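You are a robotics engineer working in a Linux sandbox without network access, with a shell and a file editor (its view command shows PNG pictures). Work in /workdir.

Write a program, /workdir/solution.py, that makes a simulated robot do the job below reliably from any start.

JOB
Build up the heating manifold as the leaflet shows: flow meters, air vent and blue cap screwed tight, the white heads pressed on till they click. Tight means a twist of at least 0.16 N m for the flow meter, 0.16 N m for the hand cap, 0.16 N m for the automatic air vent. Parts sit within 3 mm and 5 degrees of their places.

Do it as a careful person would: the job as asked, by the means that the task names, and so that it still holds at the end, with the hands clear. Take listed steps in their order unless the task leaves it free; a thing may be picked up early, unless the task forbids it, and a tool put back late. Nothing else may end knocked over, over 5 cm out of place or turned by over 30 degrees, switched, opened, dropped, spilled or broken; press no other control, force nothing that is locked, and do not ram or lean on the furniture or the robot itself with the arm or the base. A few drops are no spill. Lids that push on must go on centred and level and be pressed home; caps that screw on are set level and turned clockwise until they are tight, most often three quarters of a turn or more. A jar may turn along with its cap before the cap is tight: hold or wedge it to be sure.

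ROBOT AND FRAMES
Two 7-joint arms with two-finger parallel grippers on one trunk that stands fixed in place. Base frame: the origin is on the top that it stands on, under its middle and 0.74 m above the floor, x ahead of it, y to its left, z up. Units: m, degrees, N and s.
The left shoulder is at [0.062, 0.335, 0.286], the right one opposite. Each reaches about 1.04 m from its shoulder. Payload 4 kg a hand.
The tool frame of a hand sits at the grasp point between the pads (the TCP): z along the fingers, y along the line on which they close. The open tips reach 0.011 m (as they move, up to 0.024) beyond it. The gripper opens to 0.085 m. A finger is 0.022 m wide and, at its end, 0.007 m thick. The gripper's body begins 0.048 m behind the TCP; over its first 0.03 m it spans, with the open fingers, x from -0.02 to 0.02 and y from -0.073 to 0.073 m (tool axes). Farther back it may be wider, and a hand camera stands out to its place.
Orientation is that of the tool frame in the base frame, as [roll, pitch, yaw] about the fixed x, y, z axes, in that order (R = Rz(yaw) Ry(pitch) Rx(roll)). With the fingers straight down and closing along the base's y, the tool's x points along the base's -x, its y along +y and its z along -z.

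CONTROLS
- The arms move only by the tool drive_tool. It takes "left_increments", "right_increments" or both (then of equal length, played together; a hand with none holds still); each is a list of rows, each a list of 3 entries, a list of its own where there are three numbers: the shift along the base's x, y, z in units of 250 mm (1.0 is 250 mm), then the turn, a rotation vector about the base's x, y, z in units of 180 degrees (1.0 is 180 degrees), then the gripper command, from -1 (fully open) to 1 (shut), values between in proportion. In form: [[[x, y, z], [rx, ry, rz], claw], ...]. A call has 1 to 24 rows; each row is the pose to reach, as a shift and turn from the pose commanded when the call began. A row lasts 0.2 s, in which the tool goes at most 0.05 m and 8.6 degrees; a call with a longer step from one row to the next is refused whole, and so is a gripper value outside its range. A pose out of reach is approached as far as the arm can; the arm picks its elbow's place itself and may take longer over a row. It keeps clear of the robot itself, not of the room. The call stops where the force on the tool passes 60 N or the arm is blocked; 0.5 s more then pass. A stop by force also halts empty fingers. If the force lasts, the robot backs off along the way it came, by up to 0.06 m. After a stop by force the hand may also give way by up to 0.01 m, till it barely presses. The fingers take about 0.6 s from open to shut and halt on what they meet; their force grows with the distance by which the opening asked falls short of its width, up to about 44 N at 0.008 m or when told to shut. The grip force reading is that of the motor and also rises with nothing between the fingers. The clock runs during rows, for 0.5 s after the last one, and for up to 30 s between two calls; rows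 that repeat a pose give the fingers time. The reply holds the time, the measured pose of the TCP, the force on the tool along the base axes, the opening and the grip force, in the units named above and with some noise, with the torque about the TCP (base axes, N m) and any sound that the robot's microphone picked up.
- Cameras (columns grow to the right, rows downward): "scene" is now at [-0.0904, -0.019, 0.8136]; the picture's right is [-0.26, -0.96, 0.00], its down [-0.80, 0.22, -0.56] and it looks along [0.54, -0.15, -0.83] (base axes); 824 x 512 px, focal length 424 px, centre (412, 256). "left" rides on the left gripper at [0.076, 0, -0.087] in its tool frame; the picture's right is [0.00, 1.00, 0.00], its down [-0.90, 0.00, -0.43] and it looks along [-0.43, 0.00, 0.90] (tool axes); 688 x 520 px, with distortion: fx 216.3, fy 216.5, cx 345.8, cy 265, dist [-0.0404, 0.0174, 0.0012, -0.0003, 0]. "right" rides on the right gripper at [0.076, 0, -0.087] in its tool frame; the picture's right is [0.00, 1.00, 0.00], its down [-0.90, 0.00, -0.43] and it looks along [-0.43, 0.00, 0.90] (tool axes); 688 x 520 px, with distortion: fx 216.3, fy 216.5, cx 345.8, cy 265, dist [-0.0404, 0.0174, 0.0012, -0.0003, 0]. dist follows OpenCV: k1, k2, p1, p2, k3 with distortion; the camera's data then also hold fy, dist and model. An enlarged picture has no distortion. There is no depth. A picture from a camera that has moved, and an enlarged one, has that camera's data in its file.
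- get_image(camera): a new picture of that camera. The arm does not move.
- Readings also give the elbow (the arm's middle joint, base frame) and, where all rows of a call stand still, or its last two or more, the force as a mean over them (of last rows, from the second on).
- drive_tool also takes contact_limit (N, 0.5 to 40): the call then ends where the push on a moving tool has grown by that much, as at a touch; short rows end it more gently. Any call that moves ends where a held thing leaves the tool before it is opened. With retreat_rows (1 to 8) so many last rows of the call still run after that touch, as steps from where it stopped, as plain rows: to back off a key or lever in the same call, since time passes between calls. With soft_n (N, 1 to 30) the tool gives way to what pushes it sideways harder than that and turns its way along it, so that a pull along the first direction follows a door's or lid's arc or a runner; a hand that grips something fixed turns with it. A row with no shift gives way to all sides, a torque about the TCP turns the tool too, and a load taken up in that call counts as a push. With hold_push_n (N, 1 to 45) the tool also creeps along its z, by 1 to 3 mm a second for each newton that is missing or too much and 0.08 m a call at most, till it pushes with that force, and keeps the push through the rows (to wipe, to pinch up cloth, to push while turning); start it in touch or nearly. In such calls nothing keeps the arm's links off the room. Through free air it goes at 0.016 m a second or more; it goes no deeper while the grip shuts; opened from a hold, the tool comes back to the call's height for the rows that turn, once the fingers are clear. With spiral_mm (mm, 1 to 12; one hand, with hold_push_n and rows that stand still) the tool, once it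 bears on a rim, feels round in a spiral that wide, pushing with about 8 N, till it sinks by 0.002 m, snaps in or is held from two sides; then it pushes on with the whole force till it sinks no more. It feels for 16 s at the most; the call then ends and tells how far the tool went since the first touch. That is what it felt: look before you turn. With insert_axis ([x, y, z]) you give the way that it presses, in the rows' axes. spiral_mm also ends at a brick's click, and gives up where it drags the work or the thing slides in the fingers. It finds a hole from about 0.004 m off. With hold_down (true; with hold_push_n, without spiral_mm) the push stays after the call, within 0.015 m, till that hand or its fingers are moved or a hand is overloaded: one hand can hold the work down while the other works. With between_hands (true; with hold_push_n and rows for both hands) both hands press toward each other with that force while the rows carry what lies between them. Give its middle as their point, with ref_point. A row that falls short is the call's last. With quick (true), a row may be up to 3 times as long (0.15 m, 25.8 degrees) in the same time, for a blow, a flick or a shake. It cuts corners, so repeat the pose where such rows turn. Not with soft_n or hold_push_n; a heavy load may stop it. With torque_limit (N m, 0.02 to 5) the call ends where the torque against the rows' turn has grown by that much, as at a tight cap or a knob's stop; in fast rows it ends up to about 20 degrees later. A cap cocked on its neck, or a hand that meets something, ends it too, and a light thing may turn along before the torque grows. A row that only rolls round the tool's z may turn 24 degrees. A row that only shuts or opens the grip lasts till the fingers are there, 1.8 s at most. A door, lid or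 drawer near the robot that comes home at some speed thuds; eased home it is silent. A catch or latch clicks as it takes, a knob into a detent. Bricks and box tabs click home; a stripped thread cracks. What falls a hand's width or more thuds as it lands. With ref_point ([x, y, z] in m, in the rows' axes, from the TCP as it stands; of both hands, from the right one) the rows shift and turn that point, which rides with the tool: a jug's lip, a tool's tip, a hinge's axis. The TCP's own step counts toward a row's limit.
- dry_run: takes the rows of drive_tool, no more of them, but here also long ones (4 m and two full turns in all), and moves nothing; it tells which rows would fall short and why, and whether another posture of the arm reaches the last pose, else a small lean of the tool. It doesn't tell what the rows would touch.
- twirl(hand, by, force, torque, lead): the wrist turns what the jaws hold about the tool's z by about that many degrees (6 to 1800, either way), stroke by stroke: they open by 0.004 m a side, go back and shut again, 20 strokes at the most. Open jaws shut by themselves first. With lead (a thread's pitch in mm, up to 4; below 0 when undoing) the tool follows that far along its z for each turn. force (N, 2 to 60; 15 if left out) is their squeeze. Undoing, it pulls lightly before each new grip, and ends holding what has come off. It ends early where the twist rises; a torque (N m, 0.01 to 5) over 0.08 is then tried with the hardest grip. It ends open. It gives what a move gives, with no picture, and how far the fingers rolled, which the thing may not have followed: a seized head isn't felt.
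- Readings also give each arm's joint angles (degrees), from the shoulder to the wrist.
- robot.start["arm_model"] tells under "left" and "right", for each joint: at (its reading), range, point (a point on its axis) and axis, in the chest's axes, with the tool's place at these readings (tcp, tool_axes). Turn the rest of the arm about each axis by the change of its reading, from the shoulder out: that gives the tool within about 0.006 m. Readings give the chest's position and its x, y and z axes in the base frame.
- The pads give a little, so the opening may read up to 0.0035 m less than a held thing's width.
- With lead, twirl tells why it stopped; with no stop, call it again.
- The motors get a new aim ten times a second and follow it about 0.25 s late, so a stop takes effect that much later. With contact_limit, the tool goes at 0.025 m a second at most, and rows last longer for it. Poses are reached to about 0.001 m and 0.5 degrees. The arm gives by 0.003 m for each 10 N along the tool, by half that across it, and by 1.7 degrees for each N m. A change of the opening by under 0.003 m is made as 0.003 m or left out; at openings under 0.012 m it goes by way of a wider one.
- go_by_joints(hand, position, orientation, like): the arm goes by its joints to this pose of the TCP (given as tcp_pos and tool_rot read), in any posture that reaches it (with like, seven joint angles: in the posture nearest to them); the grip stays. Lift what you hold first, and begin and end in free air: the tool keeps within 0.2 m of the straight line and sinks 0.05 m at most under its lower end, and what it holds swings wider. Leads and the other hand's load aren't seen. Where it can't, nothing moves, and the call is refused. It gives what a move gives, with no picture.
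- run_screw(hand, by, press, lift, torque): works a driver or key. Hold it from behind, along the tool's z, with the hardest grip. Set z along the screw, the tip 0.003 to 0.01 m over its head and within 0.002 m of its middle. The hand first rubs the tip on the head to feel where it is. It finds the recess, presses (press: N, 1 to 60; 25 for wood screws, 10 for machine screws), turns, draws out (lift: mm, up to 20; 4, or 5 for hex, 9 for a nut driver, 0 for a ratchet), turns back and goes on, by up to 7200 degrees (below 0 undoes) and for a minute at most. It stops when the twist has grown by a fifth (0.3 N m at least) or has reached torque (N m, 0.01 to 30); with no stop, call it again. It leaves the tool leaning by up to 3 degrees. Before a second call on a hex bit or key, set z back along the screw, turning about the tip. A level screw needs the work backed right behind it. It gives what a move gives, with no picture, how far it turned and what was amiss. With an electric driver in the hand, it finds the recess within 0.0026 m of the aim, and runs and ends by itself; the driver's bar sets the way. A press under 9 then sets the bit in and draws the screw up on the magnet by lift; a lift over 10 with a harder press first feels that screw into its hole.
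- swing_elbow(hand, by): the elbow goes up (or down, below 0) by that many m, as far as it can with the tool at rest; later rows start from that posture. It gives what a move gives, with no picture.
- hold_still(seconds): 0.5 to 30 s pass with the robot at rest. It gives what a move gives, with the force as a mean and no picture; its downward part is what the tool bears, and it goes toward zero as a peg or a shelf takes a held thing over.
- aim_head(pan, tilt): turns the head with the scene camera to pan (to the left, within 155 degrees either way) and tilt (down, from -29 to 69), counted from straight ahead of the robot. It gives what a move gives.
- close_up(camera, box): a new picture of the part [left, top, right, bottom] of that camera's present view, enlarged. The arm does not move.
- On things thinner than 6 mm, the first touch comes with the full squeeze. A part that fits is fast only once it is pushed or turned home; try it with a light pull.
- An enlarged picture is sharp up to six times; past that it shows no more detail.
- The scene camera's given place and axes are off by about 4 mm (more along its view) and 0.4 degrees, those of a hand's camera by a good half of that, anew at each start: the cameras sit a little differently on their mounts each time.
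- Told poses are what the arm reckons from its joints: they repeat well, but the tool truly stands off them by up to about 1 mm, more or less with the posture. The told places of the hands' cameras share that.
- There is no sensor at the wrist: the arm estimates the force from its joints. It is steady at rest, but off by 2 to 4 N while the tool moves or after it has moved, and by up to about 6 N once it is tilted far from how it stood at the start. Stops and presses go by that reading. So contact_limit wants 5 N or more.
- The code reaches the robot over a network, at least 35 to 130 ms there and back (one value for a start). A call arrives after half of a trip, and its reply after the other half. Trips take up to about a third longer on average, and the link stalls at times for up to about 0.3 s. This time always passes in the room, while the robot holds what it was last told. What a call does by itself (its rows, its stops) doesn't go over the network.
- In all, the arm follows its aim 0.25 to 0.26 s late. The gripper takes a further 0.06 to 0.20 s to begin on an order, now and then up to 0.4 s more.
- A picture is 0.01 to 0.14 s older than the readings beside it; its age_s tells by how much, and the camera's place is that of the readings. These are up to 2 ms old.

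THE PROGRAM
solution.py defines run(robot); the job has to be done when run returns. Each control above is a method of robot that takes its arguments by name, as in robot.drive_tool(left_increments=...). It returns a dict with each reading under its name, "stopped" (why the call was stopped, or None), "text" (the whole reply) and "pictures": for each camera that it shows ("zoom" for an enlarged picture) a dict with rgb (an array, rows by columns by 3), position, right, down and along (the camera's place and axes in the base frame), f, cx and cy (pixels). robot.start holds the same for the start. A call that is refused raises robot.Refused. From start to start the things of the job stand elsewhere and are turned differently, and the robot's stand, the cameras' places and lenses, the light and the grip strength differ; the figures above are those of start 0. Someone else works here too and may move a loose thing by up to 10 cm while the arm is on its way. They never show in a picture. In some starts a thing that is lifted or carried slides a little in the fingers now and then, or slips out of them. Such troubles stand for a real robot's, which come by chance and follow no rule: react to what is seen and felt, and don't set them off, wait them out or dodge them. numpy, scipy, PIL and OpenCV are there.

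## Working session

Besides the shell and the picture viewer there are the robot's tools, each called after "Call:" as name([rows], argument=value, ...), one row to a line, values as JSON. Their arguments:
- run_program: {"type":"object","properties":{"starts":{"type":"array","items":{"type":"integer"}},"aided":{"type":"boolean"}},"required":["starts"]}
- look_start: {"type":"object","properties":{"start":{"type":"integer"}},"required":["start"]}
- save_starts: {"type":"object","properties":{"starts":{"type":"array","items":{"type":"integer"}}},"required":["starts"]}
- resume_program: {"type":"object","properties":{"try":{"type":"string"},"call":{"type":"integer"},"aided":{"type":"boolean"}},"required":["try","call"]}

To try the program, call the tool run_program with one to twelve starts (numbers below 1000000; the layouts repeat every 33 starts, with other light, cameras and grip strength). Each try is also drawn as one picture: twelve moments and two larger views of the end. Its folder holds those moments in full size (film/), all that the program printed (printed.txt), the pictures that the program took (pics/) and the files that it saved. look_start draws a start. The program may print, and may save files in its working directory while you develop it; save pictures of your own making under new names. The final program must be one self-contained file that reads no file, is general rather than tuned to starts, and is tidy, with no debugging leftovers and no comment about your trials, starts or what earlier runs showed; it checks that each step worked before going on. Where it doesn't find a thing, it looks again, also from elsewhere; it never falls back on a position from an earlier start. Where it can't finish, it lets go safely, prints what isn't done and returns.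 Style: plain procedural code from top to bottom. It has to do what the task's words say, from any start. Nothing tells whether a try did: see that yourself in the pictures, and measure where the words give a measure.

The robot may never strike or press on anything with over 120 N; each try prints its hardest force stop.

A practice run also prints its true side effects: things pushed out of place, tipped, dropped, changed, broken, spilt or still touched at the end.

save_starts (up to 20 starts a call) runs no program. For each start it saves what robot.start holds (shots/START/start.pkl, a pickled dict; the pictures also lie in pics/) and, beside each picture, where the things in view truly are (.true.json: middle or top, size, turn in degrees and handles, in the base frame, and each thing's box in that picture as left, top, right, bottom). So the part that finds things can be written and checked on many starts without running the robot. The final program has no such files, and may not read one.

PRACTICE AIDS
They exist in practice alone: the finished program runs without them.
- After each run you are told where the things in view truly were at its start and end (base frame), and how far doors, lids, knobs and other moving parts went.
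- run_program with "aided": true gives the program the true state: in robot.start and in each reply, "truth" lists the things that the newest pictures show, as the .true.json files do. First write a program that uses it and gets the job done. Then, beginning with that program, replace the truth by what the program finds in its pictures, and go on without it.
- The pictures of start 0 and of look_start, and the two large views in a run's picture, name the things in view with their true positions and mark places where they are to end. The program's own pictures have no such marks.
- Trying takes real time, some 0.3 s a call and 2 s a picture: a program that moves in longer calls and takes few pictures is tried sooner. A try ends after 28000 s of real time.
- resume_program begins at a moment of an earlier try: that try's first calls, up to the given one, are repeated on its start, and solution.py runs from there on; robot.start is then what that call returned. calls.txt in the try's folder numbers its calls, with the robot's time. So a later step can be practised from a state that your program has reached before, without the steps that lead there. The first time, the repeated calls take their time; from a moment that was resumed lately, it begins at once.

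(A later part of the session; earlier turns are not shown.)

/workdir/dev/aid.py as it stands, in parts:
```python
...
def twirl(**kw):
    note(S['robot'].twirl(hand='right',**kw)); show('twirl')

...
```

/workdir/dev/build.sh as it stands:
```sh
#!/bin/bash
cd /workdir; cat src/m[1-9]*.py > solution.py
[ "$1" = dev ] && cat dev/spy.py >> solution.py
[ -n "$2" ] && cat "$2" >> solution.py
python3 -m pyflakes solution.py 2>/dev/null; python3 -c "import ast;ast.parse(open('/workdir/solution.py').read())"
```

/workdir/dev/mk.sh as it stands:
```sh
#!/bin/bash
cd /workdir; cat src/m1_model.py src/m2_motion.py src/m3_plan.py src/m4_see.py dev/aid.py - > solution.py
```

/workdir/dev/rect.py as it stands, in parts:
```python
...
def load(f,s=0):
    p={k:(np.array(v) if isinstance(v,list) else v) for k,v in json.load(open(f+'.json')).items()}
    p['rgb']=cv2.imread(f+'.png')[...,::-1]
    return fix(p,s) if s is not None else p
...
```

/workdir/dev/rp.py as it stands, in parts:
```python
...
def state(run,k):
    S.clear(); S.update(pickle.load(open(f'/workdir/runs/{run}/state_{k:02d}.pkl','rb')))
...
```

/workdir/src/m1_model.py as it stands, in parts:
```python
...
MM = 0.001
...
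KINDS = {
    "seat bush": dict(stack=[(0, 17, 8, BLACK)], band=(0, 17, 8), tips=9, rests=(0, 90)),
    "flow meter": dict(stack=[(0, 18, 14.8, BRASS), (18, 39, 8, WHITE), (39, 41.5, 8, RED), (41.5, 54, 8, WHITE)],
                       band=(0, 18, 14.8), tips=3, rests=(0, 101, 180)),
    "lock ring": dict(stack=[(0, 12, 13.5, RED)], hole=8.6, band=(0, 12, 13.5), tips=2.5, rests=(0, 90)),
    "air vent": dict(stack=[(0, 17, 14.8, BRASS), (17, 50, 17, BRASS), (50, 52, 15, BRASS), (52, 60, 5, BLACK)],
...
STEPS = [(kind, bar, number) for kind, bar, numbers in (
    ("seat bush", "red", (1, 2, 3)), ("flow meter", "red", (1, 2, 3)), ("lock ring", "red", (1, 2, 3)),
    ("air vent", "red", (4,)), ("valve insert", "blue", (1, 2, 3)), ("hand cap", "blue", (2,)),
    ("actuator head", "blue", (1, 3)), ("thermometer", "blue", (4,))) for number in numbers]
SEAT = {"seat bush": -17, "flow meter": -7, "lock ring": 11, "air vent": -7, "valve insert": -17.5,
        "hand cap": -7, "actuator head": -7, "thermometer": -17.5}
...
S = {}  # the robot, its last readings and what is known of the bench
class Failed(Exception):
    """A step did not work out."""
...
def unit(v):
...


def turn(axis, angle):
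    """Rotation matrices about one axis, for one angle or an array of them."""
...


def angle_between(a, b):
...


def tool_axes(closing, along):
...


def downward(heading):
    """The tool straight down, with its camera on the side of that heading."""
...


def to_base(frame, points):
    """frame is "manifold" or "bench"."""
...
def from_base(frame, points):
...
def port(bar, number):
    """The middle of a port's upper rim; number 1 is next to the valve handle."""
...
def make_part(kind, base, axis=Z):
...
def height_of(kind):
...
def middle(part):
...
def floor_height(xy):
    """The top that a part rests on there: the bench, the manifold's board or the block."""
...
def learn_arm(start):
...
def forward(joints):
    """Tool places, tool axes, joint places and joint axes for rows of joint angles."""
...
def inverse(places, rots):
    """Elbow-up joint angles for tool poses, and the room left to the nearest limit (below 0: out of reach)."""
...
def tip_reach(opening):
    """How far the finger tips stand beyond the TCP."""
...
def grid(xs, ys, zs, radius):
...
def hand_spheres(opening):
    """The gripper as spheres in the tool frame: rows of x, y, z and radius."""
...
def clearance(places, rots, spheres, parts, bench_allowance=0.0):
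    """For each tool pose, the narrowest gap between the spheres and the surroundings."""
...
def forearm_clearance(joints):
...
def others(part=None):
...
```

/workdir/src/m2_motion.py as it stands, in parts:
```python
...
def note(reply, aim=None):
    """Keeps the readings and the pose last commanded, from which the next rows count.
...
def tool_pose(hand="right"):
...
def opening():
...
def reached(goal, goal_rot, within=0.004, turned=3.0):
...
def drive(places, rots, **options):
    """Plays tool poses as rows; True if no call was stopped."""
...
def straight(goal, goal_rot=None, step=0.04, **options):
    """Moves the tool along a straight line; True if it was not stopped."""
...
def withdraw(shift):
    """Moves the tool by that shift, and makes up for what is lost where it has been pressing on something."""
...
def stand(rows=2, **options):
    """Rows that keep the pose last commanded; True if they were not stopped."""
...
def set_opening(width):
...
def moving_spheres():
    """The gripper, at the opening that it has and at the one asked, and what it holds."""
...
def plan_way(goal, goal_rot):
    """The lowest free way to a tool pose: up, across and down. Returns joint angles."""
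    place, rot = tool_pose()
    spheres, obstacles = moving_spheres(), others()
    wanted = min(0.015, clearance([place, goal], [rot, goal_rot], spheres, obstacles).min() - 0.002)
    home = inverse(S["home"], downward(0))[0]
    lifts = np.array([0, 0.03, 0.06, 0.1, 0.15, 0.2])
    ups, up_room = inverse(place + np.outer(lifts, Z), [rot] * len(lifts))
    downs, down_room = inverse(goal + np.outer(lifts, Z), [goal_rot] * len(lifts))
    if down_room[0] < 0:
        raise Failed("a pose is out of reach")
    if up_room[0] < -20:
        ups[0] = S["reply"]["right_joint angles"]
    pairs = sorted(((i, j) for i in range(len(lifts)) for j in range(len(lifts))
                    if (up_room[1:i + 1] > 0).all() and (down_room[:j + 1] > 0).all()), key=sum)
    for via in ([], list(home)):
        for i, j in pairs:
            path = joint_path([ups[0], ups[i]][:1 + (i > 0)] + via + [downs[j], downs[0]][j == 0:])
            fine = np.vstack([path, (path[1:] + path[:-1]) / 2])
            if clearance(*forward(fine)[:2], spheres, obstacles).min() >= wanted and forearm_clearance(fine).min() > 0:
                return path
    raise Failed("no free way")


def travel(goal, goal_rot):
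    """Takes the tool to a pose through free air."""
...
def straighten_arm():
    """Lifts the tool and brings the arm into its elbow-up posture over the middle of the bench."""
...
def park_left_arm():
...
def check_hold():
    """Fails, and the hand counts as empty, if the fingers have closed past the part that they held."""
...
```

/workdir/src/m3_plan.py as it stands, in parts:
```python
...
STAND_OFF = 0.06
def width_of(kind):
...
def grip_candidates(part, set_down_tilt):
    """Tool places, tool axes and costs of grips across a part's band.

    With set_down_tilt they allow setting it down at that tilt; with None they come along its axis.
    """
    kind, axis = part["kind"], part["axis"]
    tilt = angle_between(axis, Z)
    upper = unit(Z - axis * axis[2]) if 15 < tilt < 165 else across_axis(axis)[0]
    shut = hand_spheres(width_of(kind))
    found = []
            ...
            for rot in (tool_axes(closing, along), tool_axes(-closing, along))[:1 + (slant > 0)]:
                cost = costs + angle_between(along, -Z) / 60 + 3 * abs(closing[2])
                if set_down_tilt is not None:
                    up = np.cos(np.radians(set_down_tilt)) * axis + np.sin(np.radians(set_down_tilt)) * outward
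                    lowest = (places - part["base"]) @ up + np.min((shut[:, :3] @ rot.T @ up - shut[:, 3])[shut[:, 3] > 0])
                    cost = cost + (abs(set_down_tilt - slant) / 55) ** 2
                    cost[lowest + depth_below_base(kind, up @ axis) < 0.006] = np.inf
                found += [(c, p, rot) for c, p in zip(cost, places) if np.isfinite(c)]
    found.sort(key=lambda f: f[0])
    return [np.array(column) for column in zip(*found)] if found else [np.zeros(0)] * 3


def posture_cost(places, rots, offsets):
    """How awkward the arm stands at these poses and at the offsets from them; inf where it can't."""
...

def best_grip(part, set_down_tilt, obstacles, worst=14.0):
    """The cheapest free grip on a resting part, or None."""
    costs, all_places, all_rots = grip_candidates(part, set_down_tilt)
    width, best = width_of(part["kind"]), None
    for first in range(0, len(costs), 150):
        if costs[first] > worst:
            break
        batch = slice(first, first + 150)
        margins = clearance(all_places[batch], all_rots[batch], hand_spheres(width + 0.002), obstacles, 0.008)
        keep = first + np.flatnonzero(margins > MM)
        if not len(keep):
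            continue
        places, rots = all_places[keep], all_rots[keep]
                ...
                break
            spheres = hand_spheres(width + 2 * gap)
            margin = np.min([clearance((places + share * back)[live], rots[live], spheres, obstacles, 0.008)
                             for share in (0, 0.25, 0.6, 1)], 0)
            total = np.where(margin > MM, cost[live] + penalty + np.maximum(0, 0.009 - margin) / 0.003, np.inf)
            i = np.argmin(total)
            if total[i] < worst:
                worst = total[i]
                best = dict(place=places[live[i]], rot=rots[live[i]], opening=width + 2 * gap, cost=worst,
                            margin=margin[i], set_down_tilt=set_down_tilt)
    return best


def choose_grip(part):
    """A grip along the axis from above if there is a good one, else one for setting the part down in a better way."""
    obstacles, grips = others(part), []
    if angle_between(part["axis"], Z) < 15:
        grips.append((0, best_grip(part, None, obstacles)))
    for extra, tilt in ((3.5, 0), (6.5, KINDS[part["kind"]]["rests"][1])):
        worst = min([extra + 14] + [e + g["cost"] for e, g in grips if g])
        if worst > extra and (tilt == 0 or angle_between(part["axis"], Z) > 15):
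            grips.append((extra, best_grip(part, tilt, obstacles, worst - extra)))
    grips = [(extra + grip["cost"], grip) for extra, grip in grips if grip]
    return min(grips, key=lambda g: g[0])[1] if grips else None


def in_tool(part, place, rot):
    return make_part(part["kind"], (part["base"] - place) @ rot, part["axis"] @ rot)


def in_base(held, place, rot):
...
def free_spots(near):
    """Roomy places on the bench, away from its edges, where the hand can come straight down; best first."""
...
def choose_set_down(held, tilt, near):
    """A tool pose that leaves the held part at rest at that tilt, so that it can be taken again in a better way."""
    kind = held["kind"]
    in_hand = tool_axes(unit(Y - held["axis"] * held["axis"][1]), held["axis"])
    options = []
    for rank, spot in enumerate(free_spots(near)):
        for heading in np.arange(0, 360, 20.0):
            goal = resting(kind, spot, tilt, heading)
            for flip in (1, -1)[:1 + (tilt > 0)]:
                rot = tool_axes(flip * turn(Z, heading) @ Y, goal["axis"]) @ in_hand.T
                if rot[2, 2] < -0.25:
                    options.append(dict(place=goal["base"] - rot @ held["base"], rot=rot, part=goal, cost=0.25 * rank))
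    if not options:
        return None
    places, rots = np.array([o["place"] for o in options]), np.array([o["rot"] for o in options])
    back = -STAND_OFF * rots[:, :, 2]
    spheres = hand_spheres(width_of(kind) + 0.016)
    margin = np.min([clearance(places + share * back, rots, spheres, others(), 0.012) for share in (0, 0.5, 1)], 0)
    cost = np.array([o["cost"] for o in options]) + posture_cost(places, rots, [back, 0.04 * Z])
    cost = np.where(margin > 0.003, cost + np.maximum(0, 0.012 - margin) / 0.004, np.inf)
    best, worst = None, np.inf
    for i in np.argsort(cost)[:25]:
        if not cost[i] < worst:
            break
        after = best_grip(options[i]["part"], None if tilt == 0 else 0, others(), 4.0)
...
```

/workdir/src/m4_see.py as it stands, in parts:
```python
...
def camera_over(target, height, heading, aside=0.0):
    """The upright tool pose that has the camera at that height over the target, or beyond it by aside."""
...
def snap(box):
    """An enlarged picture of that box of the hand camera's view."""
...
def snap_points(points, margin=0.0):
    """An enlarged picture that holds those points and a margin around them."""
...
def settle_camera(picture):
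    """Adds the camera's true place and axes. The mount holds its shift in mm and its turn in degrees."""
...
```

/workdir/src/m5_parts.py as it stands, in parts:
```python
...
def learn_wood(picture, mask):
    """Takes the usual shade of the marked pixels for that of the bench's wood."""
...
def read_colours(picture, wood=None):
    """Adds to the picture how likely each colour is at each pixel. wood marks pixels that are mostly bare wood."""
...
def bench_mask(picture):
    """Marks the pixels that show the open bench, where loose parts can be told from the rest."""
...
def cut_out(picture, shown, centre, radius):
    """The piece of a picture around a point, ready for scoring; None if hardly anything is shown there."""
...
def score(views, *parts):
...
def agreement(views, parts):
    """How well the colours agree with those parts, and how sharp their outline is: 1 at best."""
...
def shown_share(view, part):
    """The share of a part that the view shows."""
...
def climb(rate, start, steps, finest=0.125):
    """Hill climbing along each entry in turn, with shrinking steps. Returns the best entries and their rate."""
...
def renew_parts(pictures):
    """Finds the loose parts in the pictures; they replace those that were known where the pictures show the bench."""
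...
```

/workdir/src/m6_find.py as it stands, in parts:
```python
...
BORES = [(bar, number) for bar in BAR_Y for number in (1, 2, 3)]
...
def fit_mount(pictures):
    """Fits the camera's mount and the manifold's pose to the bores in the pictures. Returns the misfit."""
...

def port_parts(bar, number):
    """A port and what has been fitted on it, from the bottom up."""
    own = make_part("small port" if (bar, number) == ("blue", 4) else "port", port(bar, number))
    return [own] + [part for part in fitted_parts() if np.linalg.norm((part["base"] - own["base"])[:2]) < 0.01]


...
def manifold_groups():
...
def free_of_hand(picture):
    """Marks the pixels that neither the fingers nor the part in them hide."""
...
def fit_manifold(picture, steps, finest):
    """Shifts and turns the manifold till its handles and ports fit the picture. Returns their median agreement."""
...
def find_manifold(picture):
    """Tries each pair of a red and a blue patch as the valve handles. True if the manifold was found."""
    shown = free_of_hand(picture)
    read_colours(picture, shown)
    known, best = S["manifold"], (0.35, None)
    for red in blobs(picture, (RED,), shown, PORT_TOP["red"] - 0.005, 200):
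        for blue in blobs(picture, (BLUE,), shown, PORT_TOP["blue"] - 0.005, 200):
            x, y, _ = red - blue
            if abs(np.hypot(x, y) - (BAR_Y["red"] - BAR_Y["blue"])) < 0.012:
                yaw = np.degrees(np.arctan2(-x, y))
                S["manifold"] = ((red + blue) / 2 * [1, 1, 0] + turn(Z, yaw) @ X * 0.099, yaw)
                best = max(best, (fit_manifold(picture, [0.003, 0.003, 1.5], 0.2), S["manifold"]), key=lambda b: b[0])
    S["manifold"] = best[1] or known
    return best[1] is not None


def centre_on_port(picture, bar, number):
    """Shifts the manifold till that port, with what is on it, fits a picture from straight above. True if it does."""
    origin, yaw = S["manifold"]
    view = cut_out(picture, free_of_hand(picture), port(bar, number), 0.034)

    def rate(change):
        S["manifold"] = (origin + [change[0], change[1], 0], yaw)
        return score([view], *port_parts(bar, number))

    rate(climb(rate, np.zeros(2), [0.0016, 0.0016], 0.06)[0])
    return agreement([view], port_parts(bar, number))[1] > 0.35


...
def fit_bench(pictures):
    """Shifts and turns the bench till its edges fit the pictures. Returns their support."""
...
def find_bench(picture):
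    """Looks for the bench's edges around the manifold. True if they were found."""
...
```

View /tmp/m.png

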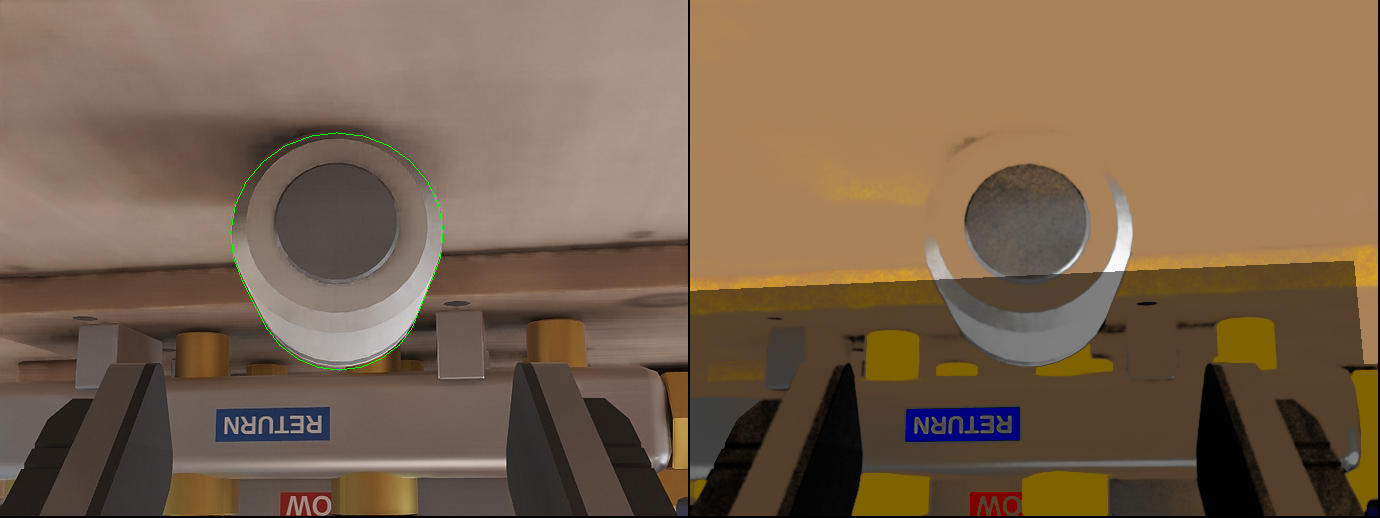

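```bash
cd /workdir && python3 - <<'E'
def sub(f,a,b):
    s=open(f).read(); assert a in s,(f,a); open(f,'w').write(s.replace(a,b,1))
f='src/m3_plan.py'
sub(f,'''    found.sort(key=lambda f: f[0])
    return [np.array(column) for column in zip(*found)] if found else [np.zeros(0)] * 3
''','''    return found


def end_grip_candidates(part):
    """Costs, tool places and tool axes of grips on both ends of a lying part."""
    axis, width = part["axis"], height_of(part["kind"])
    pads = hand_spheres(width)
    pads, found = pads[pads[:, 3] == 0, :3], []
    for along in turn(axis, np.arange(-60, 61, 6.0)) @ unit(axis * axis[2] - Z):
        for rot in (tool_axes(axis, along), tool_axes(-axis, along)):
            for shift, _, depth, _ in grid([0, -4, 4, -7, 7], [0], [9, 6, 3], 0):
                place = middle(part) + rot @ [shift * MM, 0, depth * MM - tip_reach(width)]
                if (place + pads @ rot.T)[:, 2].min() > floor_height(middle(part)) + 0.002:
                    found.append((angle_between(along, -Z) / 60 + (9 - depth) / 4 + (shift / 5) ** 2, place, rot))
    return found
''')
sub(f,'"""Tool places, tool axes and costs of grips across','"""Costs, tool places and tool axes of grips across')
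sub(f,'''def best_grip(part, set_down_tilt, obstacles, worst=14.0):
    """The cheapest free grip on a resting part, or None."""
    costs, all_places, all_rots = grip_candidates(part, set_down_tilt)
    width, best = width_of(part["kind"]), None
''','''def best_grip(part, set_down_tilt, obstacles, worst=14.0, by_ends=False):
    """The cheapest free grip on a resting part, or None."""
    found = sorted(end_grip_candidates(part) if by_ends else grip_candidates(part, set_down_tilt), key=lambda f: f[0])
    costs, all_places, all_rots = (np.array([f[i] for f in found]) for i in range(3))
    width, best = (height_of if by_ends else width_of)(part["kind"]), None
''')
sub(f,'''best = dict(place=places[live[i]], rot=rots[live[i]], opening=width + 2 * gap, cost=worst,
                            margin=margin[i], set_down_tilt=set_down_tilt)''','''best = dict(place=places[live[i]], rot=rots[live[i]], width=width, gap=gap, cost=worst,
                            margin=margin[i], set_down_tilt=set_down_tilt)''')
s=open(f).read()
a=s.index('def choose_grip'); b=s.index('def in_tool')
s=s[:a]+'''def choose_grip(part, obstacles):
    """A grip along the axis from above if there is a good one, else one for setting the part down in a better way."""
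    tilt, lying = angle_between(part["axis"], Z), KINDS[part["kind"]]["rests"][1]
    ways = [(0, None, False)] * (tilt < 15) + [(3.5, 0, False)] + [(6.5, lying, False)] * (tilt > 15) + [(9, lying, True)] * (75 < tilt < 105)
    best = None
    for extra, set_down_tilt, by_ends in ways:
        extra += 3 * part.get("moves", 0) * (set_down_tilt == lying)
        worst = best["cost"] - extra if best else 14.0
        grip = best_grip(part, set_down_tilt, obstacles, worst, by_ends) if worst > 0 else None
        best = dict(grip, cost=grip["cost"] + extra) if grip else best
    return best


'''+s[b:]
s=s.replace('''    in_hand = tool_axes(unit(Y - held["axis"] * held["axis"][1]), held["axis"])
    options = []''','''    level = Y if abs(held["axis"][1]) < 0.5 else X
    in_hand = tool_axes(unit(level - held["axis"] * (held["axis"] @ level)), held["axis"])
    options = []''')
s=s.replace('spheres = hand_spheres(width_of(kind) + 0.016)','spheres = hand_spheres(held["width"] + 0.016)')
open(f,'w').write(s)

f='src/m2_motion.py'
sub(f,'''    wanted = min(0.015, clearance([place, goal], [rot, goal_rot], spheres, obstacles).min() - 0.002)
''','''    at_ends = clearance([place, goal], [rot, goal_rot], spheres, obstacles) - 0.002
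''')
sub(f,'''    for via in ([], list(home)):
        for i, j in pairs:''','''    for widening, via in ((0.2, []), (0.2, list(home)), (0, []), (0, list(home))):
        for i, j in pairs:''')
sub(f,'''            if clearance(*forward(fine)[:2], spheres, obstacles).min() >= wanted and forearm_clearance(fine).min() > 0:
''','''            places, rots = forward(fine)[:2]
            away = np.linalg.norm(places[:, None, :2] - [place[:2], goal[:2]], axis=2)
            wanted = np.minimum(0.015, np.min(at_ends + widening * away, 1))
            if (clearance(places, rots, spheres, obstacles) >= wanted).all() and forearm_clearance(fine).min() > 0:
''')
f='src/m6_find.py'
sub(f,'''    shown = free_of_hand(picture)
    read_colours(picture, shown)
    known, best''','''    shown = free_of_hand(picture)
    read_colours(picture, shown)
    known, best''')
sub(f,'''def centre_on_port(picture, bar, number):
    """Shifts the manifold till that port, with what is on it, fits a picture from straight above. True if it does."""
    origin, yaw = S["manifold"]
    view = cut_out(picture, free_of_hand(picture), port(bar, number), 0.034)

    def rate(change):
        S["manifold"] = (origin + [change[0], change[1], 0], yaw)
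        return score([view], *port_parts(bar, number))

    rate(climb(rate, np.zeros(2), [0.0016, 0.0016], 0.06)[0])
    return agreement([view], port_parts(bar, number))[1] > 0.35
''','''def centre_on_port(picture, bar, number, maybe=None):
    """Shifts the manifold till that port, with what is on it, fits a picture from straight above. True if it does.

    maybe is a kind of part that may stand on it as well.
    """
    origin, yaw = S["manifold"]
    view = cut_out(picture, free_of_hand(picture), port(bar, number), 0.034)

    def shifted(change, extra):
        S["manifold"] = (origin + [change[0], change[1], 0], yaw)
        return port_parts(bar, number) + [make_part(kind, port(bar, number) + max(SEAT[kind], -3) * MM * Z) for kind in extra]

    fits = [(*climb(lambda change: score([view], *shifted(change, extra)), np.zeros(2), [0.0016, 0.0016], 0.06), extra)
            for extra in ([], [maybe])[:1 + bool(maybe)]]
    change, _, extra = max(fits, key=lambda fit: fit[1])
    return agreement([view], shifted(change, extra))[1] > 0.35
''')
s=open(f).read().replace('* MM\n\n\n\ndef port_parts','* MM\n\n\ndef port_parts'); open(f,'w').write(s)
E
cat > src/m7_job.py <<'E'


# ---------------------------------------------------------------- looking

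HOME = np.array([0.50, -0.30, 0.30])
OVERVIEWS = [((0.54, -0.22, 0), 0.47, 70), ((0.60, -0.27, 0), 0.44, 0), ((0.50, -0.10, 0), 0.52, 40), ((0.55, -0.40, 0), 0.47, 20)]
WIDE, MEDIUM = (60, 0, 628, 426), (172, 32, 516, 290)  # boxes in the hand camera's view


def go_over(target, height):
    """Takes the camera to about that height over the target, as nearly straight above it as the arm allows."""
    options = [(rise, heading, back) for rise in (0, 0.03, 0.07, 0.12) for heading in range(0, 360, 20) for back in (0, 0.025, 0.05, 0.08)]
    poses = [camera_over(target, height + rise, heading, -back) for rise, heading, back in options]
    places, rots = np.array([p[0] for p in poses]), np.array([p[1] for p in poses])
    swing = Rotation.from_matrix(rots @ tool_pose()[1].T).magnitude()
    cost = np.array(options) @ (25, 0, 50) + 0.3 * swing + posture_cost(places, rots, [])
    cost[clearance(places, rots, moving_spheres(), others()) < 0.015] = np.inf
    if not np.isfinite(cost.min()):
        raise Failed("there is no place to look from")
    travel(places[cost.argmin()], rots[cost.argmin()])


def learn_mount():
    """Views the empty bores from all sides to learn how the camera truly sits. True if the views agree."""
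    bores = np.array([port(*bore) for bore in BORES])
    pictures = []
    for heading, height in ((-120, 0.2), (-50, 0.29), (20, 0.16), (90, 0.29), (160, 0.2)):
        place, rot = camera_over(bores.mean(0), height, heading, 0.02)
        if np.isfinite(posture_cost(place[None], rot[None], [])[0]):
            travel(place, rot)
            pictures.append(snap_points(bores, 0.02))
    fit_mount(pictures)
    return len(pictures) > 2 and fit_mount(pictures) < 0.0005


def get_bearings():
    """Finds the manifold and the bench, and learns the camera's mount and the shade of the wood."""
    for view in OVERVIEWS:
        straight(*camera_over(*view))
        picture = snap(WIDE)
        learn_wood(picture, free_of_hand(picture))
        if find_manifold(picture) and find_bench(picture) and learn_mount() and find_bench(settle_camera(picture)):
            learn_wood(picture, bench_mask(picture))
            return
        S["mount"] = np.zeros(6)
        straighten_arm()
    raise Failed("the manifold is not to be found")


def find_manifold_again():
    for view in OVERVIEWS:
        travel(*camera_over(*view))
        if find_manifold(snap(WIDE)):
            go_over(port("red", 2) / 2 + port("blue", 3) / 2, 0.26)
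            picture = snap_points([middle(group[0]) for group in manifold_groups()], 0.03)
            if fit_manifold(read_colours(picture, bench_mask(picture)), [0.002, 0.002, 1.0], 0.06) > 0.35:
                return
    raise Failed("the manifold is not to be found")


def survey(aside=0.0):
    """Looks over the whole bench for loose parts; aside shifts the places that it looks from."""
    pictures = []
    for x, y in ((-0.5, 0.3), (-0.36, 0.28), (-0.2, 0.28), (-0.07, 0.28), (-0.07, 0.08), (-0.2, 0.08), (-0.36, 0.08), (-0.52, 0.1)):
        go_over(to_base("bench", [x + aside, y + abs(aside), 0]), 0.3)
        pictures.append(snap(MEDIUM))
    fit_bench(pictures)
    renew_parts(pictures)


def look_closely(part):
    """Finds a part and its neighbours anew from above. Returns it, or None if it is no longer near there."""
    go_over(middle(part) * [1, 1, 0], 0.19)
    S["loose"] = [p for p in S["loose"] if p is not part]
    renew_parts([snap_points(middle(part), 0.085)])
    near = [p for p in S["loose"] if p["kind"] == part["kind"] and np.linalg.norm(middle(p) - middle(part)) < 0.03]
    found = min(near, key=lambda p: np.linalg.norm(middle(p) - middle(part)), default=None)
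    if found:
        found["moves"] = part.get("moves", 0)
    return found


def still_there(part):
    """Whether a picture from where the hand stands still shows the part in its place."""
    picture = snap_points(middle(part), 0.05)
    shown = bench_mask(picture)
    view = cut_out(read_colours(picture, shown), shown, middle(part), 0.042)
    if view is None or shown_share(view, part) < 0.4:
        return True

    def shifted(shift):
        return dict(part, base=part["base"] + [shift[0], shift[1], 0])

    shift = climb(lambda shift: score([view], shifted(shift)), np.zeros(2), [0.0016, 0.0016], 0.2)[0]
    return np.linalg.norm(shift) < 0.003 and max(agreement([view], [shifted(shift)])) > 0.35


def measure_port(bar, number, maybe=None):
    """Measures from straight above where a port is now. maybe is a kind of part that may stand on it."""
    for _ in range(3):
        go_over(port(bar, number), 0.17 + (0.02 if bar == "red" else 0))
        before = port(bar, number)
        picture = read_colours(snap_points(before, 0.045))
        if centre_on_port(picture, bar, number, maybe) and np.linalg.norm(port(bar, number) - before) < 0.003:
            return
        find_manifold_again()
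    raise Failed("the port is not to be made out")


def manifold_stayed():
    """Whether a picture from where the hand stands shows the manifold where it was measured."""
    known, picture = S["manifold"], snap(WIDE)
    agrees = fit_manifold(read_colours(picture, bench_mask(picture)), [0.002, 0.002, 0], 0.2)
    moved, S["manifold"] = np.linalg.norm(S["manifold"][0] - known[0]), known
    return agrees > 0.25 and moved < 0.003


# ---------------------------------------------------------------- taking parts

def back_off():
    withdraw(-STAND_OFF * tool_pose()[1][:, 2])


def ease_off():
    """Raises the aim till the tool no longer presses down."""
    for _ in range(4):
        push = S["reply"]["right_ft_force"][2]
        if push > 5:
            straight(S["aim"][0] + 0.0004 * push * Z)


def let_go(gap=0.007):
    ease_off()
    set_opening(opening() + 2 * gap)
    S["held"] = None


def empty_hand():
    """Lowers whatever is between the fingers onto the bench and lets go of it."""
    S["held"] = None
    stand(3)
    if S["width"] == 0 and opening() > 0.004:
        place, rot = tool_pose()
        if place[2] > 0.08:
            withdraw(max(0.0, 0.25 - place[2]) * Z)
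            straight(free_spots(place)[0] * [1, 1, 0] + 0.25 * Z)
        place, spheres = tool_pose()[0], hand_spheres(opening() + 0.014)
        straight(place * [1, 1, 0] + (0.003 - np.min(spheres[:, :3] @ rot[2] - spheres[:, 3])) * Z, step=0.005, contact_limit=6)
        let_go()
    if tool_pose()[0][2] < 0.2:
        back_off()


def pick_up(part, grip, check):
    """Takes a resting part and lifts it a little. False if the check shows that it has been moved in the meantime."""
    place, rot = grip["place"], grip["rot"]
    S["width"] = grip["width"] + 2 * grip["gap"]
    travel(place - STAND_OFF * rot[:, 2], rot)
    if check and not still_there(part):
        return False
    if not straight(place, rot, step=0.005, contact_limit=12):
        raise Failed("the fingers met something on the way to the " + part["kind"])
    set_opening(0)
    if abs(opening() - grip["width"]) > 0.004:
        set_opening(grip["width"] + 2 * grip["gap"])
        raise Failed("the fingers missed the " + part["kind"])
    held = in_tool(part, *tool_pose())
    axis = np.round(held["axis"]) if abs(held["axis"][1]) > 0.5 else unit(held["axis"] * [1, 0, 1])
    centre = middle(held) * [1, 0, 1]  # the pads centre it and set it straight
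    S["held"] = dict(make_part(part["kind"], centre - axis * height_of(part["kind"]) / 2, axis),
                     width=grip["width"], set_down_tilt=grip["set_down_tilt"], moves=part.get("moves", 0))
    S["loose"] = [p for p in S["loose"] if p is not part]
    above = clearance(place + np.outer([0.004, 0.015, 0.03, 0.05], Z), [rot] * 4, moving_spheres(), others())
    if above[1:].min() > min(above[0], 0.004) - 0.001:
        straight(place + 0.025 * Z, step=0.0125)
    else:  # something overhangs it
        straight(place + 0.003 * Z)
        straight(place + 0.003 * Z - STAND_OFF * rot[:, 2], step=0.005, contact_limit=15)
    check_hold()
    return True


def set_down(tilt):
    """Leaves the held part on a free spot of the bench, at that tilt. Returns it as it should rest there."""
    spot = choose_set_down(S["held"], tilt, tool_pose()[0])
    if spot is None:
        raise Failed("there is no room to set the " + S["held"]["kind"] + " down")
    part, place, rot = dict(spot["part"], moves=S["held"]["moves"] + 1), spot["place"], spot["rot"]
    travel(place + 0.025 * Z, rot)
    for _ in range(2):
        if tool_pose()[0][2] > place[2] + 0.002:
            straight(place - 0.004 * Z, rot, step=0.003, contact_limit=6)
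            check_hold()
    if tool_pose()[0][2] > place[2] + 0.012:
        withdraw(0.04 * Z)
        raise Failed("something is in the way of setting the " + part["kind"] + " down")
    let_go()
    back_off()
    S["loose"].append(part)
    return part


def choose_part(kind, goal):
    """The loose part of that kind that is easiest to take; the bench is searched if none is known."""
    for aside in (None, 0.0, 0.04, -0.04):
        if aside is not None:
            survey(aside)
        parts = [part for part in S["loose"] if part["kind"] == kind]
        if len(parts) == 1:
            return parts[0]
        if parts:
            return min(parts, key=lambda p: (choose_grip(p, others(p)) or dict(cost=30))["cost"] + 3 * np.linalg.norm(middle(p) - goal))
    raise Failed("no " + kind + " is to be found")


def fetch(kind, goal):
    """Gets a part of that kind into the hand, held from above along its axis."""
    part, check = None, True
    for _ in range(10):
        if S["held"] and S["held"]["set_down_tilt"] is not None:
            part = set_down(S["held"]["set_down_tilt"])
        if S["held"]:
            return
        part = look_closely(part or choose_part(kind, goal))
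        if part:
            grip = choose_grip(part, others(part))
            if grip is None:
                raise Failed("the fingers can't get at the " + kind)
            check = pick_up(part, grip, check)
    raise Failed("the " + kind + " can't be taken upright")


# ---------------------------------------------------------------- fitting parts

SCREWED = ("flow meter", "air vent", "hand cap")
THREAD_START = 150  # degrees turned before the fingers first let go
TWIST = 0.25  # N m
# Per pushed kind: the push while it is gripped and the one that seats it, in N, and how many mm over the port's rim
# its base must have come before it is let go.
PUSHED = {"seat bush": (30, 45, -1.8), "valve insert": (30, 45, -1.8), "actuator head": (40, 45, -3),
          "lock ring": (15, 15, 36), "thermometer": (12, 12, -6)}


def upright_pose(base, twist):
    """The best tool pose that has the held part standing with its base at that point, with room to turn it by twist."""
    held = S["held"]
    rots = turn(Z, np.arange(0, 360, 10.0)) @ tool_axes(Y, held["axis"]).T
    places = base - rots @ held["base"]
    margin = clearance(places, rots, hand_spheres(held["width"] + 0.012), others())
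    swing = Rotation.from_matrix(rots @ tool_pose()[1].T).magnitude()
    cost = posture_cost(places, rots, [0.07 * Z]) + np.maximum(0, 0.012 - margin) / 0.002 + 0.2 * swing
    cost[inverse(places, rots)[0][:, 6] - twist < S["arm"]["range"][6, 0] + 10] = np.inf
    if not np.isfinite(cost.min()):
        raise Failed("the port is out of reach")
    return places[cost.argmin()], rots[cost.argmin()]


def held_base():
    return in_base(S["held"], *tool_pose())["base"]


def roll(angle, push):
    """Turns the tool clockwise about its own axis while it pushes; returns how far it sank."""
    (place, rot), before = S["aim"], tool_pose()[0][2]
    angles = np.linspace(0, angle, int(abs(angle) / 20) + 2)[1:]
    drive([place] * len(angles), rot @ turn(Z, angles), hold_push_n=push)
    check_hold()
    return before - tool_pose()[0][2]


def start_thread(feel):
    """Turns the held part on its neck under a light push. True if the thread has taken it."""
    if feel:
        roll(-THREAD_START, 6)
        stand(4, hold_push_n=10, spiral_mm=4)
    stand(3, hold_push_n=10)
    return roll(THREAD_START, 10) > 0.0003


def push_in(feel, deep):
    """Pushes the held part on or into its port. True if its base has come down to that height, or it clicked."""
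    stand(8, hold_push_n=PUSHED[S["held"]["kind"]][0], **(dict(spiral_mm=4) if feel else {}))
    check_hold()
    return held_base()[2] < deep or "snap" in S["reply"]["text"] or feel and "it sank" in (S["reply"]["stopped"] or "")


def put_on(kind, bar, number):
    """Brings the held part over its port and leaves it there, entered so far that it can't fall off."""
    clear = 0.022 + (SEAT["flow meter"] * MM + height_of("flow meter") - SEAT[kind] * MM if kind == "lock ring" else -SEAT[kind] * MM)
    for measured_anew in (False, True):
        place, rot = upright_pose(port(bar, number) + SEAT[kind] * MM * Z, THREAD_START * (kind in SCREWED))
        travel(place + clear * Z, rot)
        if measured_anew or manifold_stayed():
            break
        measure_port(bar, number)
    straight(place - 0.002 * Z, rot, step=0.003, contact_limit=7)
    check_hold()
    for feel in (False, True):
        if start_thread(feel) if kind in SCREWED else push_in(feel, port(bar, number)[2] + PUSHED[kind][2] * MM):
            break
    else:
        ease_off()
        withdraw((place[2] + clear - tool_pose()[0][2]) * Z)
        raise Failed("the " + kind + " does not go on")
    if SEAT[kind] * MM + port(bar, number)[2] < held_base()[2] - 0.005 and kind in ("lock ring", "thermometer"):
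        straight(np.array([*S["aim"][0][:2], place[2] - 0.002]), step=0.003, contact_limit=10)
    dragged = (held_base() - port(bar, number)) * [1, 1, 0]
    if np.linalg.norm(dragged) > 0.002:
        S["manifold"] = (S["manifold"][0] + dragged, S["manifold"][1])
    let_go(0.005)


def upright_here():
    return downward(np.degrees(np.arctan2(*tool_pose()[1][1::-1, 0])))


def screw_tight(kind, bar, number):
    """Turns the part on that port, between the open fingers, till the twist has risen."""
    tips = max(KINDS[kind]["tips"], 8) * MM  # high enough for the knuckles to clear the next flow meter
    straight(port(bar, number) + (tips - 0.003 + tip_reach(width_of(kind))) * Z, upright_here(), step=0.005, contact_limit=12)
    for _ in range(4):
        reply = note(S["robot"].twirl(hand="right", by=1800, force=15, torque=TWIST, lead=1.5))
        S["width"] = opening()
        if "torque asked" in (reply["stopped"] or ""):
            return
        if opening() < width_of(kind) - 0.005:
            raise Failed("the " + kind + " came off")
    raise Failed("the " + kind + " does not get tight")


def feel_top(kind, bar, number, press):
    """Feels with the finger tips how high a part stands over its seat, and presses it down if so told.

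    Returns that height at the first touch and at the end; it is well below 0 where there is no such part.
    """
    straddle = 0.021 if kind == "lock ring" else 0.0
    seat = port(bar, number) + (SEAT[kind] * MM + height_of(kind) + tip_reach(straddle)) * Z
    over, rot = seat + (0.045 if straddle else 0.025) * Z, upright_here()
    withdraw(max(0.0, over[2] - tool_pose()[0][2]) * Z)
    S["width"] = straddle
    travel(over, rot)
    stand()
    for _ in range(2):
        if tool_pose()[0][2] > seat[2] - 0.004 and S["reply"]["right_ft_force"][2] < 4 and not reached(seat, rot, 0.0015):
            straight(seat - 0.008 * Z, rot, step=0.003, contact_limit=7)
    first = last = tool_pose()[0][2] - seat[2]
    for extra in (0, 0, 0.004) if press and first > -0.003 else ():
        stand(8, hold_push_n=PUSHED[kind][1])
        if extra:
            straight(S["aim"][0] - extra * Z, step=0.002)
        last = tool_pose()[0][2] - seat[2]
        if last < 0.001:
            break
    withdraw((over[2] - tool_pose()[0][2]) * Z)
    return first, last


def stands_on_port(kind, bar, number):
    """Looks and feels whether a part of that kind has come to stand on the port."""
    measure_port(bar, number, kind)
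    height = feel_top(kind, bar, number, press=False)[0]
    return height > (0.002 if kind == "seat bush" else -0.0025)  # the bare rim is as high as a seated bush


def do_step(kind, bar, number):
    """Fits one part and makes sure that it sits on its seat."""
    near_port = False
    for attempt in range(8):
        try:
            if attempt and not S["held"]:
                empty_hand()
            if near_port and not S["held"] and stands_on_port(kind, bar, number):
                if kind in SCREWED:
                    set_opening(width_of(kind) + 0.01)
            else:
                if attempt and not (S["held"] and near_port):
                    survey()
                near_port = False
                measure_port(bar, number)
                fetch(kind, port(bar, number))
                near_port = True
                put_on(kind, bar, number)
            if kind in SCREWED:
                screw_tight(kind, bar, number)
            first, last = feel_top(kind, bar, number, press=kind in PUSHED)
            if abs(last) > 0.002 or kind == "seat bush" and first < 0.002:
                raise Failed("the " + kind + " is not on its seat")
            S["done"].append((kind, bar, number))
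            return
        except (Failed, S["robot"].Refused) as trouble:
            print("%s on %s port %d: %s" % (kind, bar, number, trouble))
    raise Failed("it did not work in several tries")


def run(robot):
    S.update(robot=robot, held=None, width=0.0, loose=[], done=[], mount=np.zeros(6), manifold=None, home=HOME)
    S["lens"] = {key: robot.start["pictures"]["right"][key] for key in ("f", "cx", "cy")}
    note(robot.start)
    learn_arm(robot.start)
    try:
        park_left_arm()
        straighten_arm()
        get_bearings()
        survey()
        for step in STEPS:
            do_step(*step)
    except (Failed, robot.Refused) as trouble:
        print("Stopped:", trouble)
        empty_hand()
    straighten_arm()
    for step in STEPS[len(S["done"]):]:
        print("Not done: %s on %s port %d" % step)
E
cat > dev/spy.py <<'E'


# ---- development only: logging against the truth
import time as _time, pickle as _pickle, traceback as _tb, sys as _sys
np.set_printoptions(precision=1, suppress=True, linewidth=200)
_NAME={'automatic air vent':'air vent','dial thermometer':'thermometer'}
_L=open('log.txt','w'); _SN=open('snaps.pkl','wb')
def log(*a): print('%6.1f'%S['reply']['time'],*a,file=_L,flush=True)
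def _truth(kind,P):
    c=[t for t in S.get('truth',[]) if _NAME.get(t['name'],t['name'])==kind]
    t=min(c,key=lambda t:np.linalg.norm(np.array(t['centre'])-P)) if c else None
    return t if t and np.linalg.norm(np.array(t['centre'])-P)<0.05 else None
def _err(part):
    t=_truth(part['kind'],middle(part))
    return '-' if t is None else 'truth-est %s tilt %d/%.0f'%((np.array(t['centre'])-middle(part))*1e3,t['tilt'],angle_between(part['axis'],Z))
def _state(): return {k:v for k,v in S.items() if k not in('robot','reply')}
class _Robot:
    def __init__(s,r): s.r=r; s.start=r.start; s.Refused=r.Refused; s.n=0
    def __getattr__(s,name):
        def call(**kw):
            try: rep=getattr(s.r,name)(**kw)
            except s.r.Refused as e: s.n+=1; log('REFUSED',name,e); raise
            s.n+=1
            if name=='close_up':
                S['truth']=rep.get('truth',[]); S['npic']=S.get('npic',0)+1
                _pickle.dump(dict(n=S['npic'],S={k:v for k,v in _state().items() if k!='arm'},tool=tool_pose(),opening=opening(),by=[f.name for f in _tb.extract_stack()[-8:] if f.name!='g']),_SN); _SN.flush()
            else:
                extra=[l for l in rep['text'].split('\n') if not l.startswith(('time','left','right_','chest','head p','right joints','stopped','truth'))]
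                opt={k:v for k,v in kw.items() if 'increments' not in k and k!='hand'}
                st=rep['stopped']
                if st and 'as much as was asked' in st: st='touch'
                if (st and (st!='touch' or 'V' in _FLAGS)) or extra or ('V' in _FLAGS and opt): log('   #%d'%s.n,name[:5],' '.join('%s=%s'%(k[:7],v) for k,v in opt.items()) if name!='go_by_joints' else '',(np.array(rep['right_tcp_pos'])*1e3),'F',rep['right_ft_force'],'w',rep['right_opening'],(st or '')[:90],extra or '')
            return rep
        return call
_FLAGS='V'
def _wrap(name,after=None,before=None):
    f=globals()[name]
    def g(*a,**k):
        if before: before(*a,**k)
        r=f(*a,**k)
        if after: after(r,*a,**k)
        return r
    globals()[name]=g
def _desc(p): return '%s@%s t%.0f'%(p['kind'].split()[-1],(from_base('bench',middle(p))*1e3).round()[:2],angle_between(p['axis'],Z))
_wrap('look_closely',lambda r,p: log('look',_desc(p),'->',r and (_desc(r)+' q%.2f s%.2f '%(r['quality'],r['sharp'])+_err(r)),'pic',S['npic']))
_wrap('survey',lambda r,*a: log('survey',len(S['loose']),'of',17-len(S['done']),'; '.join(_desc(p) for p in S['loose'])))
_wrap('pick_up',lambda r,p,g,c: log('picked',r,'w',opening()),lambda p,g,c: log('grip then',g['set_down_tilt'],'w %.0f cost %.1f margin %.1f gap %.0f lean %.0f'%(g['width']*1e3,g['cost'],g['margin']*1e3,g['gap']*1e3,angle_between(g['rot'][:,2],-Z)),'call',S['robot'].n))
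_wrap('manifold_stayed',lambda r: log('over port',r,'in hand',_err(in_base(S['held'],*tool_pose())),'pic',S['npic']))
_wrap('feel_top',lambda r,*a,**k: log('felt',a,np.array(r)*1e3))
_wrap('roll',lambda r,*a: log('rolled',a,'sank %.2f'%(r*1e3),'base-port',(held_base()-port(*_STEP[1:]))*1e3))
_wrap('push_in',lambda r,*a: log('pushed in',a[0],r,'base-port',(held_base()-port(*_STEP[1:]))*1e3))
_wrap('set_down',lambda r,*a: log('set',_desc(r)))
_wrap('straighten_arm',None,lambda: log('straighten',S['reply']['right_joint angles']))
_wrap('find_manifold_again',lambda r: log('manifold again',S['manifold']))
_wrap('get_bearings',lambda r: log('mount',S['mount'].round(2).tolist(),'manifold',S['manifold'][0]*1e3,round(S['manifold'][1],2),'bench',S['bench'][0]*1e3,round(S['bench'][1],2)))
def _mp(r,bar,n,*a):
    t=_truth('heating manifold',S['manifold'][0]+[0.006,0,0.053])
    log('port',bar,n,'origin',S['manifold'][0]*1e3,t and 'truth-est %s'%((np.array(t['centre'])-to_base('manifold',[0.006,0,0.053]))*1e3))
_wrap('measure_port',_mp)
def _save(*step):
    global _STEP; _STEP=step
    log('==',step,'call',S['robot'].n)
    _pickle.dump(_state(),open('state_%02d.pkl'%len(S['done']),'wb'))
_wrap('do_step',None,_save)
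_init=Failed.__init__
def _finit(self,*a): _init(self,*a); log('FAILED',*a,'call',S['robot'].n,'pic',S.get('npic'))
Failed.__init__=_finit
_run=run
def run(robot):
    S['reply']=robot.start
    _run(_Robot(robot)); log('end',len(S['done']),'cpu %.0f'%_time.process_time())
E
cat > dev/res.py <<'E'

def resume(robot,run,k):
    S.update(_pickle.load(open('/workdir/runs/%s/state_%02d.pkl'%(run,k),'rb')))
    S.update(robot=_Robot(robot),reply=robot.start,npic=0)
    note(robot.start if 'right_tcp_pos' in robot.start else robot.hold_still(seconds=0.5))
    S.setdefault('lens',dict(f=216.3,cx=345.8,cy=265))
def go_on(last=17):
    try:
        for step in STEPS[len(S['done']):last]: do_step(*step)
    except Failed as e: print('Stopped',e); empty_hand()
    straighten_arm(); log('end',len(S['done']))
E
dev/build.sh dev; grep -n "j7\|joints\[:, 6\]" src/*.py | head; grep -h "joint" runs/025_start5/log.txt | head -2; python3 - <<'E'
exec(open('/workdir/dev/rp.py').read())
state('025_start1',15)
r=downward(20); print(inverse([[0.5,-0.2,0.2]]*2,[r,r@turn(Z,30)])[0])
p=[p for p in S['loose'] if 'head' in p['kind']][0]
t=time.time(); g=choose_grip(p,others(p)); print(g,time.time()-t)
h=dict(in_tool(p,g['place'],g['rot']),width=g['width']); print(h); S['loose'].remove(p); print(choose_set_down(h,90,g['place']))
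E
```

```text
src/m1_model.py:206:    joints[:, 6] = np.degrees(np.arctan2(np.sum(np.cross(r[:, :, 0], rots[:, :, 0]) * axes[:, 6], 1),
src/m3_plan.py:90:    cost = np.maximum(0, 25 - room) / 15 + np.abs(joints[:, 6]) / 300
   7.5    #4 go_by_joints  [ 499.7 -299.7  300.3] F [-1.0, 1.4, 0.7] w 0.0 None []
 207.2    #109 go_by_joints  [ 499.3 -300.   300.7] F [0.6, 1.8, 0.1] w 0.0 None []
[[ 16.31  26.08   0.    93.34  -0.    60.59   3.69]
 [ 16.31  26.08   0.    93.34  -0.    60.59 -26.31]]
{'place': array([ 0.82, -0.23,  0.03]), 'rot': array([[ 0.87, -0.01,  0.5 ],
       [-0.01, -1.  , -0.01],
       [ 0.5 , -0.  , -0.87]]), 'width': 0.048, 'gap': 0.007, 'cost': np.float64(10.699412139813612), 'margin': np.float64(0.00916282844543457), 'set_down_tilt': 90} 0.7019257545471191
{'kind': 'actuator head', 'base': array([-0.  ,  0.02,  0.01]), 'axis': array([-0., -1.,  0.]), 'width': 0.048}
{'place': array([ 0.63, -0.3 ,  0.03]), 'rot': array([[ 0.87, -0.5 ,  0.  ],
       [-0.5 , -0.87,  0.  ],
       [-0.  , -0.  , -1.  ]]), 'part': {'kind': 'actuator head', 'base': array([ 0.62, -0.32,  0.02]), 'axis': array([0.5 , 0.87, 0.  ])}, 'cost': 0.0}
```

```bash
cd /workdir && python3 - <<'E'
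def sub(f,a,b):
    s=open(f).read(); assert a in s,(f,a); open(f,'w').write(s.replace(a,b,1))
sub('src/m7_job.py','''    dragged = (held_base() - port(bar, number)) * [1, 1, 0]
    if np.linalg.norm(dragged) > 0.002:
        S["manifold"] = (S["manifold"][0] + dragged, S["manifold"][1])
''','''    dragged = (held_base() - port(bar, number)) * [1, 1, 0]  # the manifold stands loose and follows the part
    S["manifold"] = (S["manifold"][0] + dragged, S["manifold"][1])
''')
E
dev/build.sh dev; rm -rf runs/00[0-9]_* runs/01[0-9]_*
```

```text
(no output)
```

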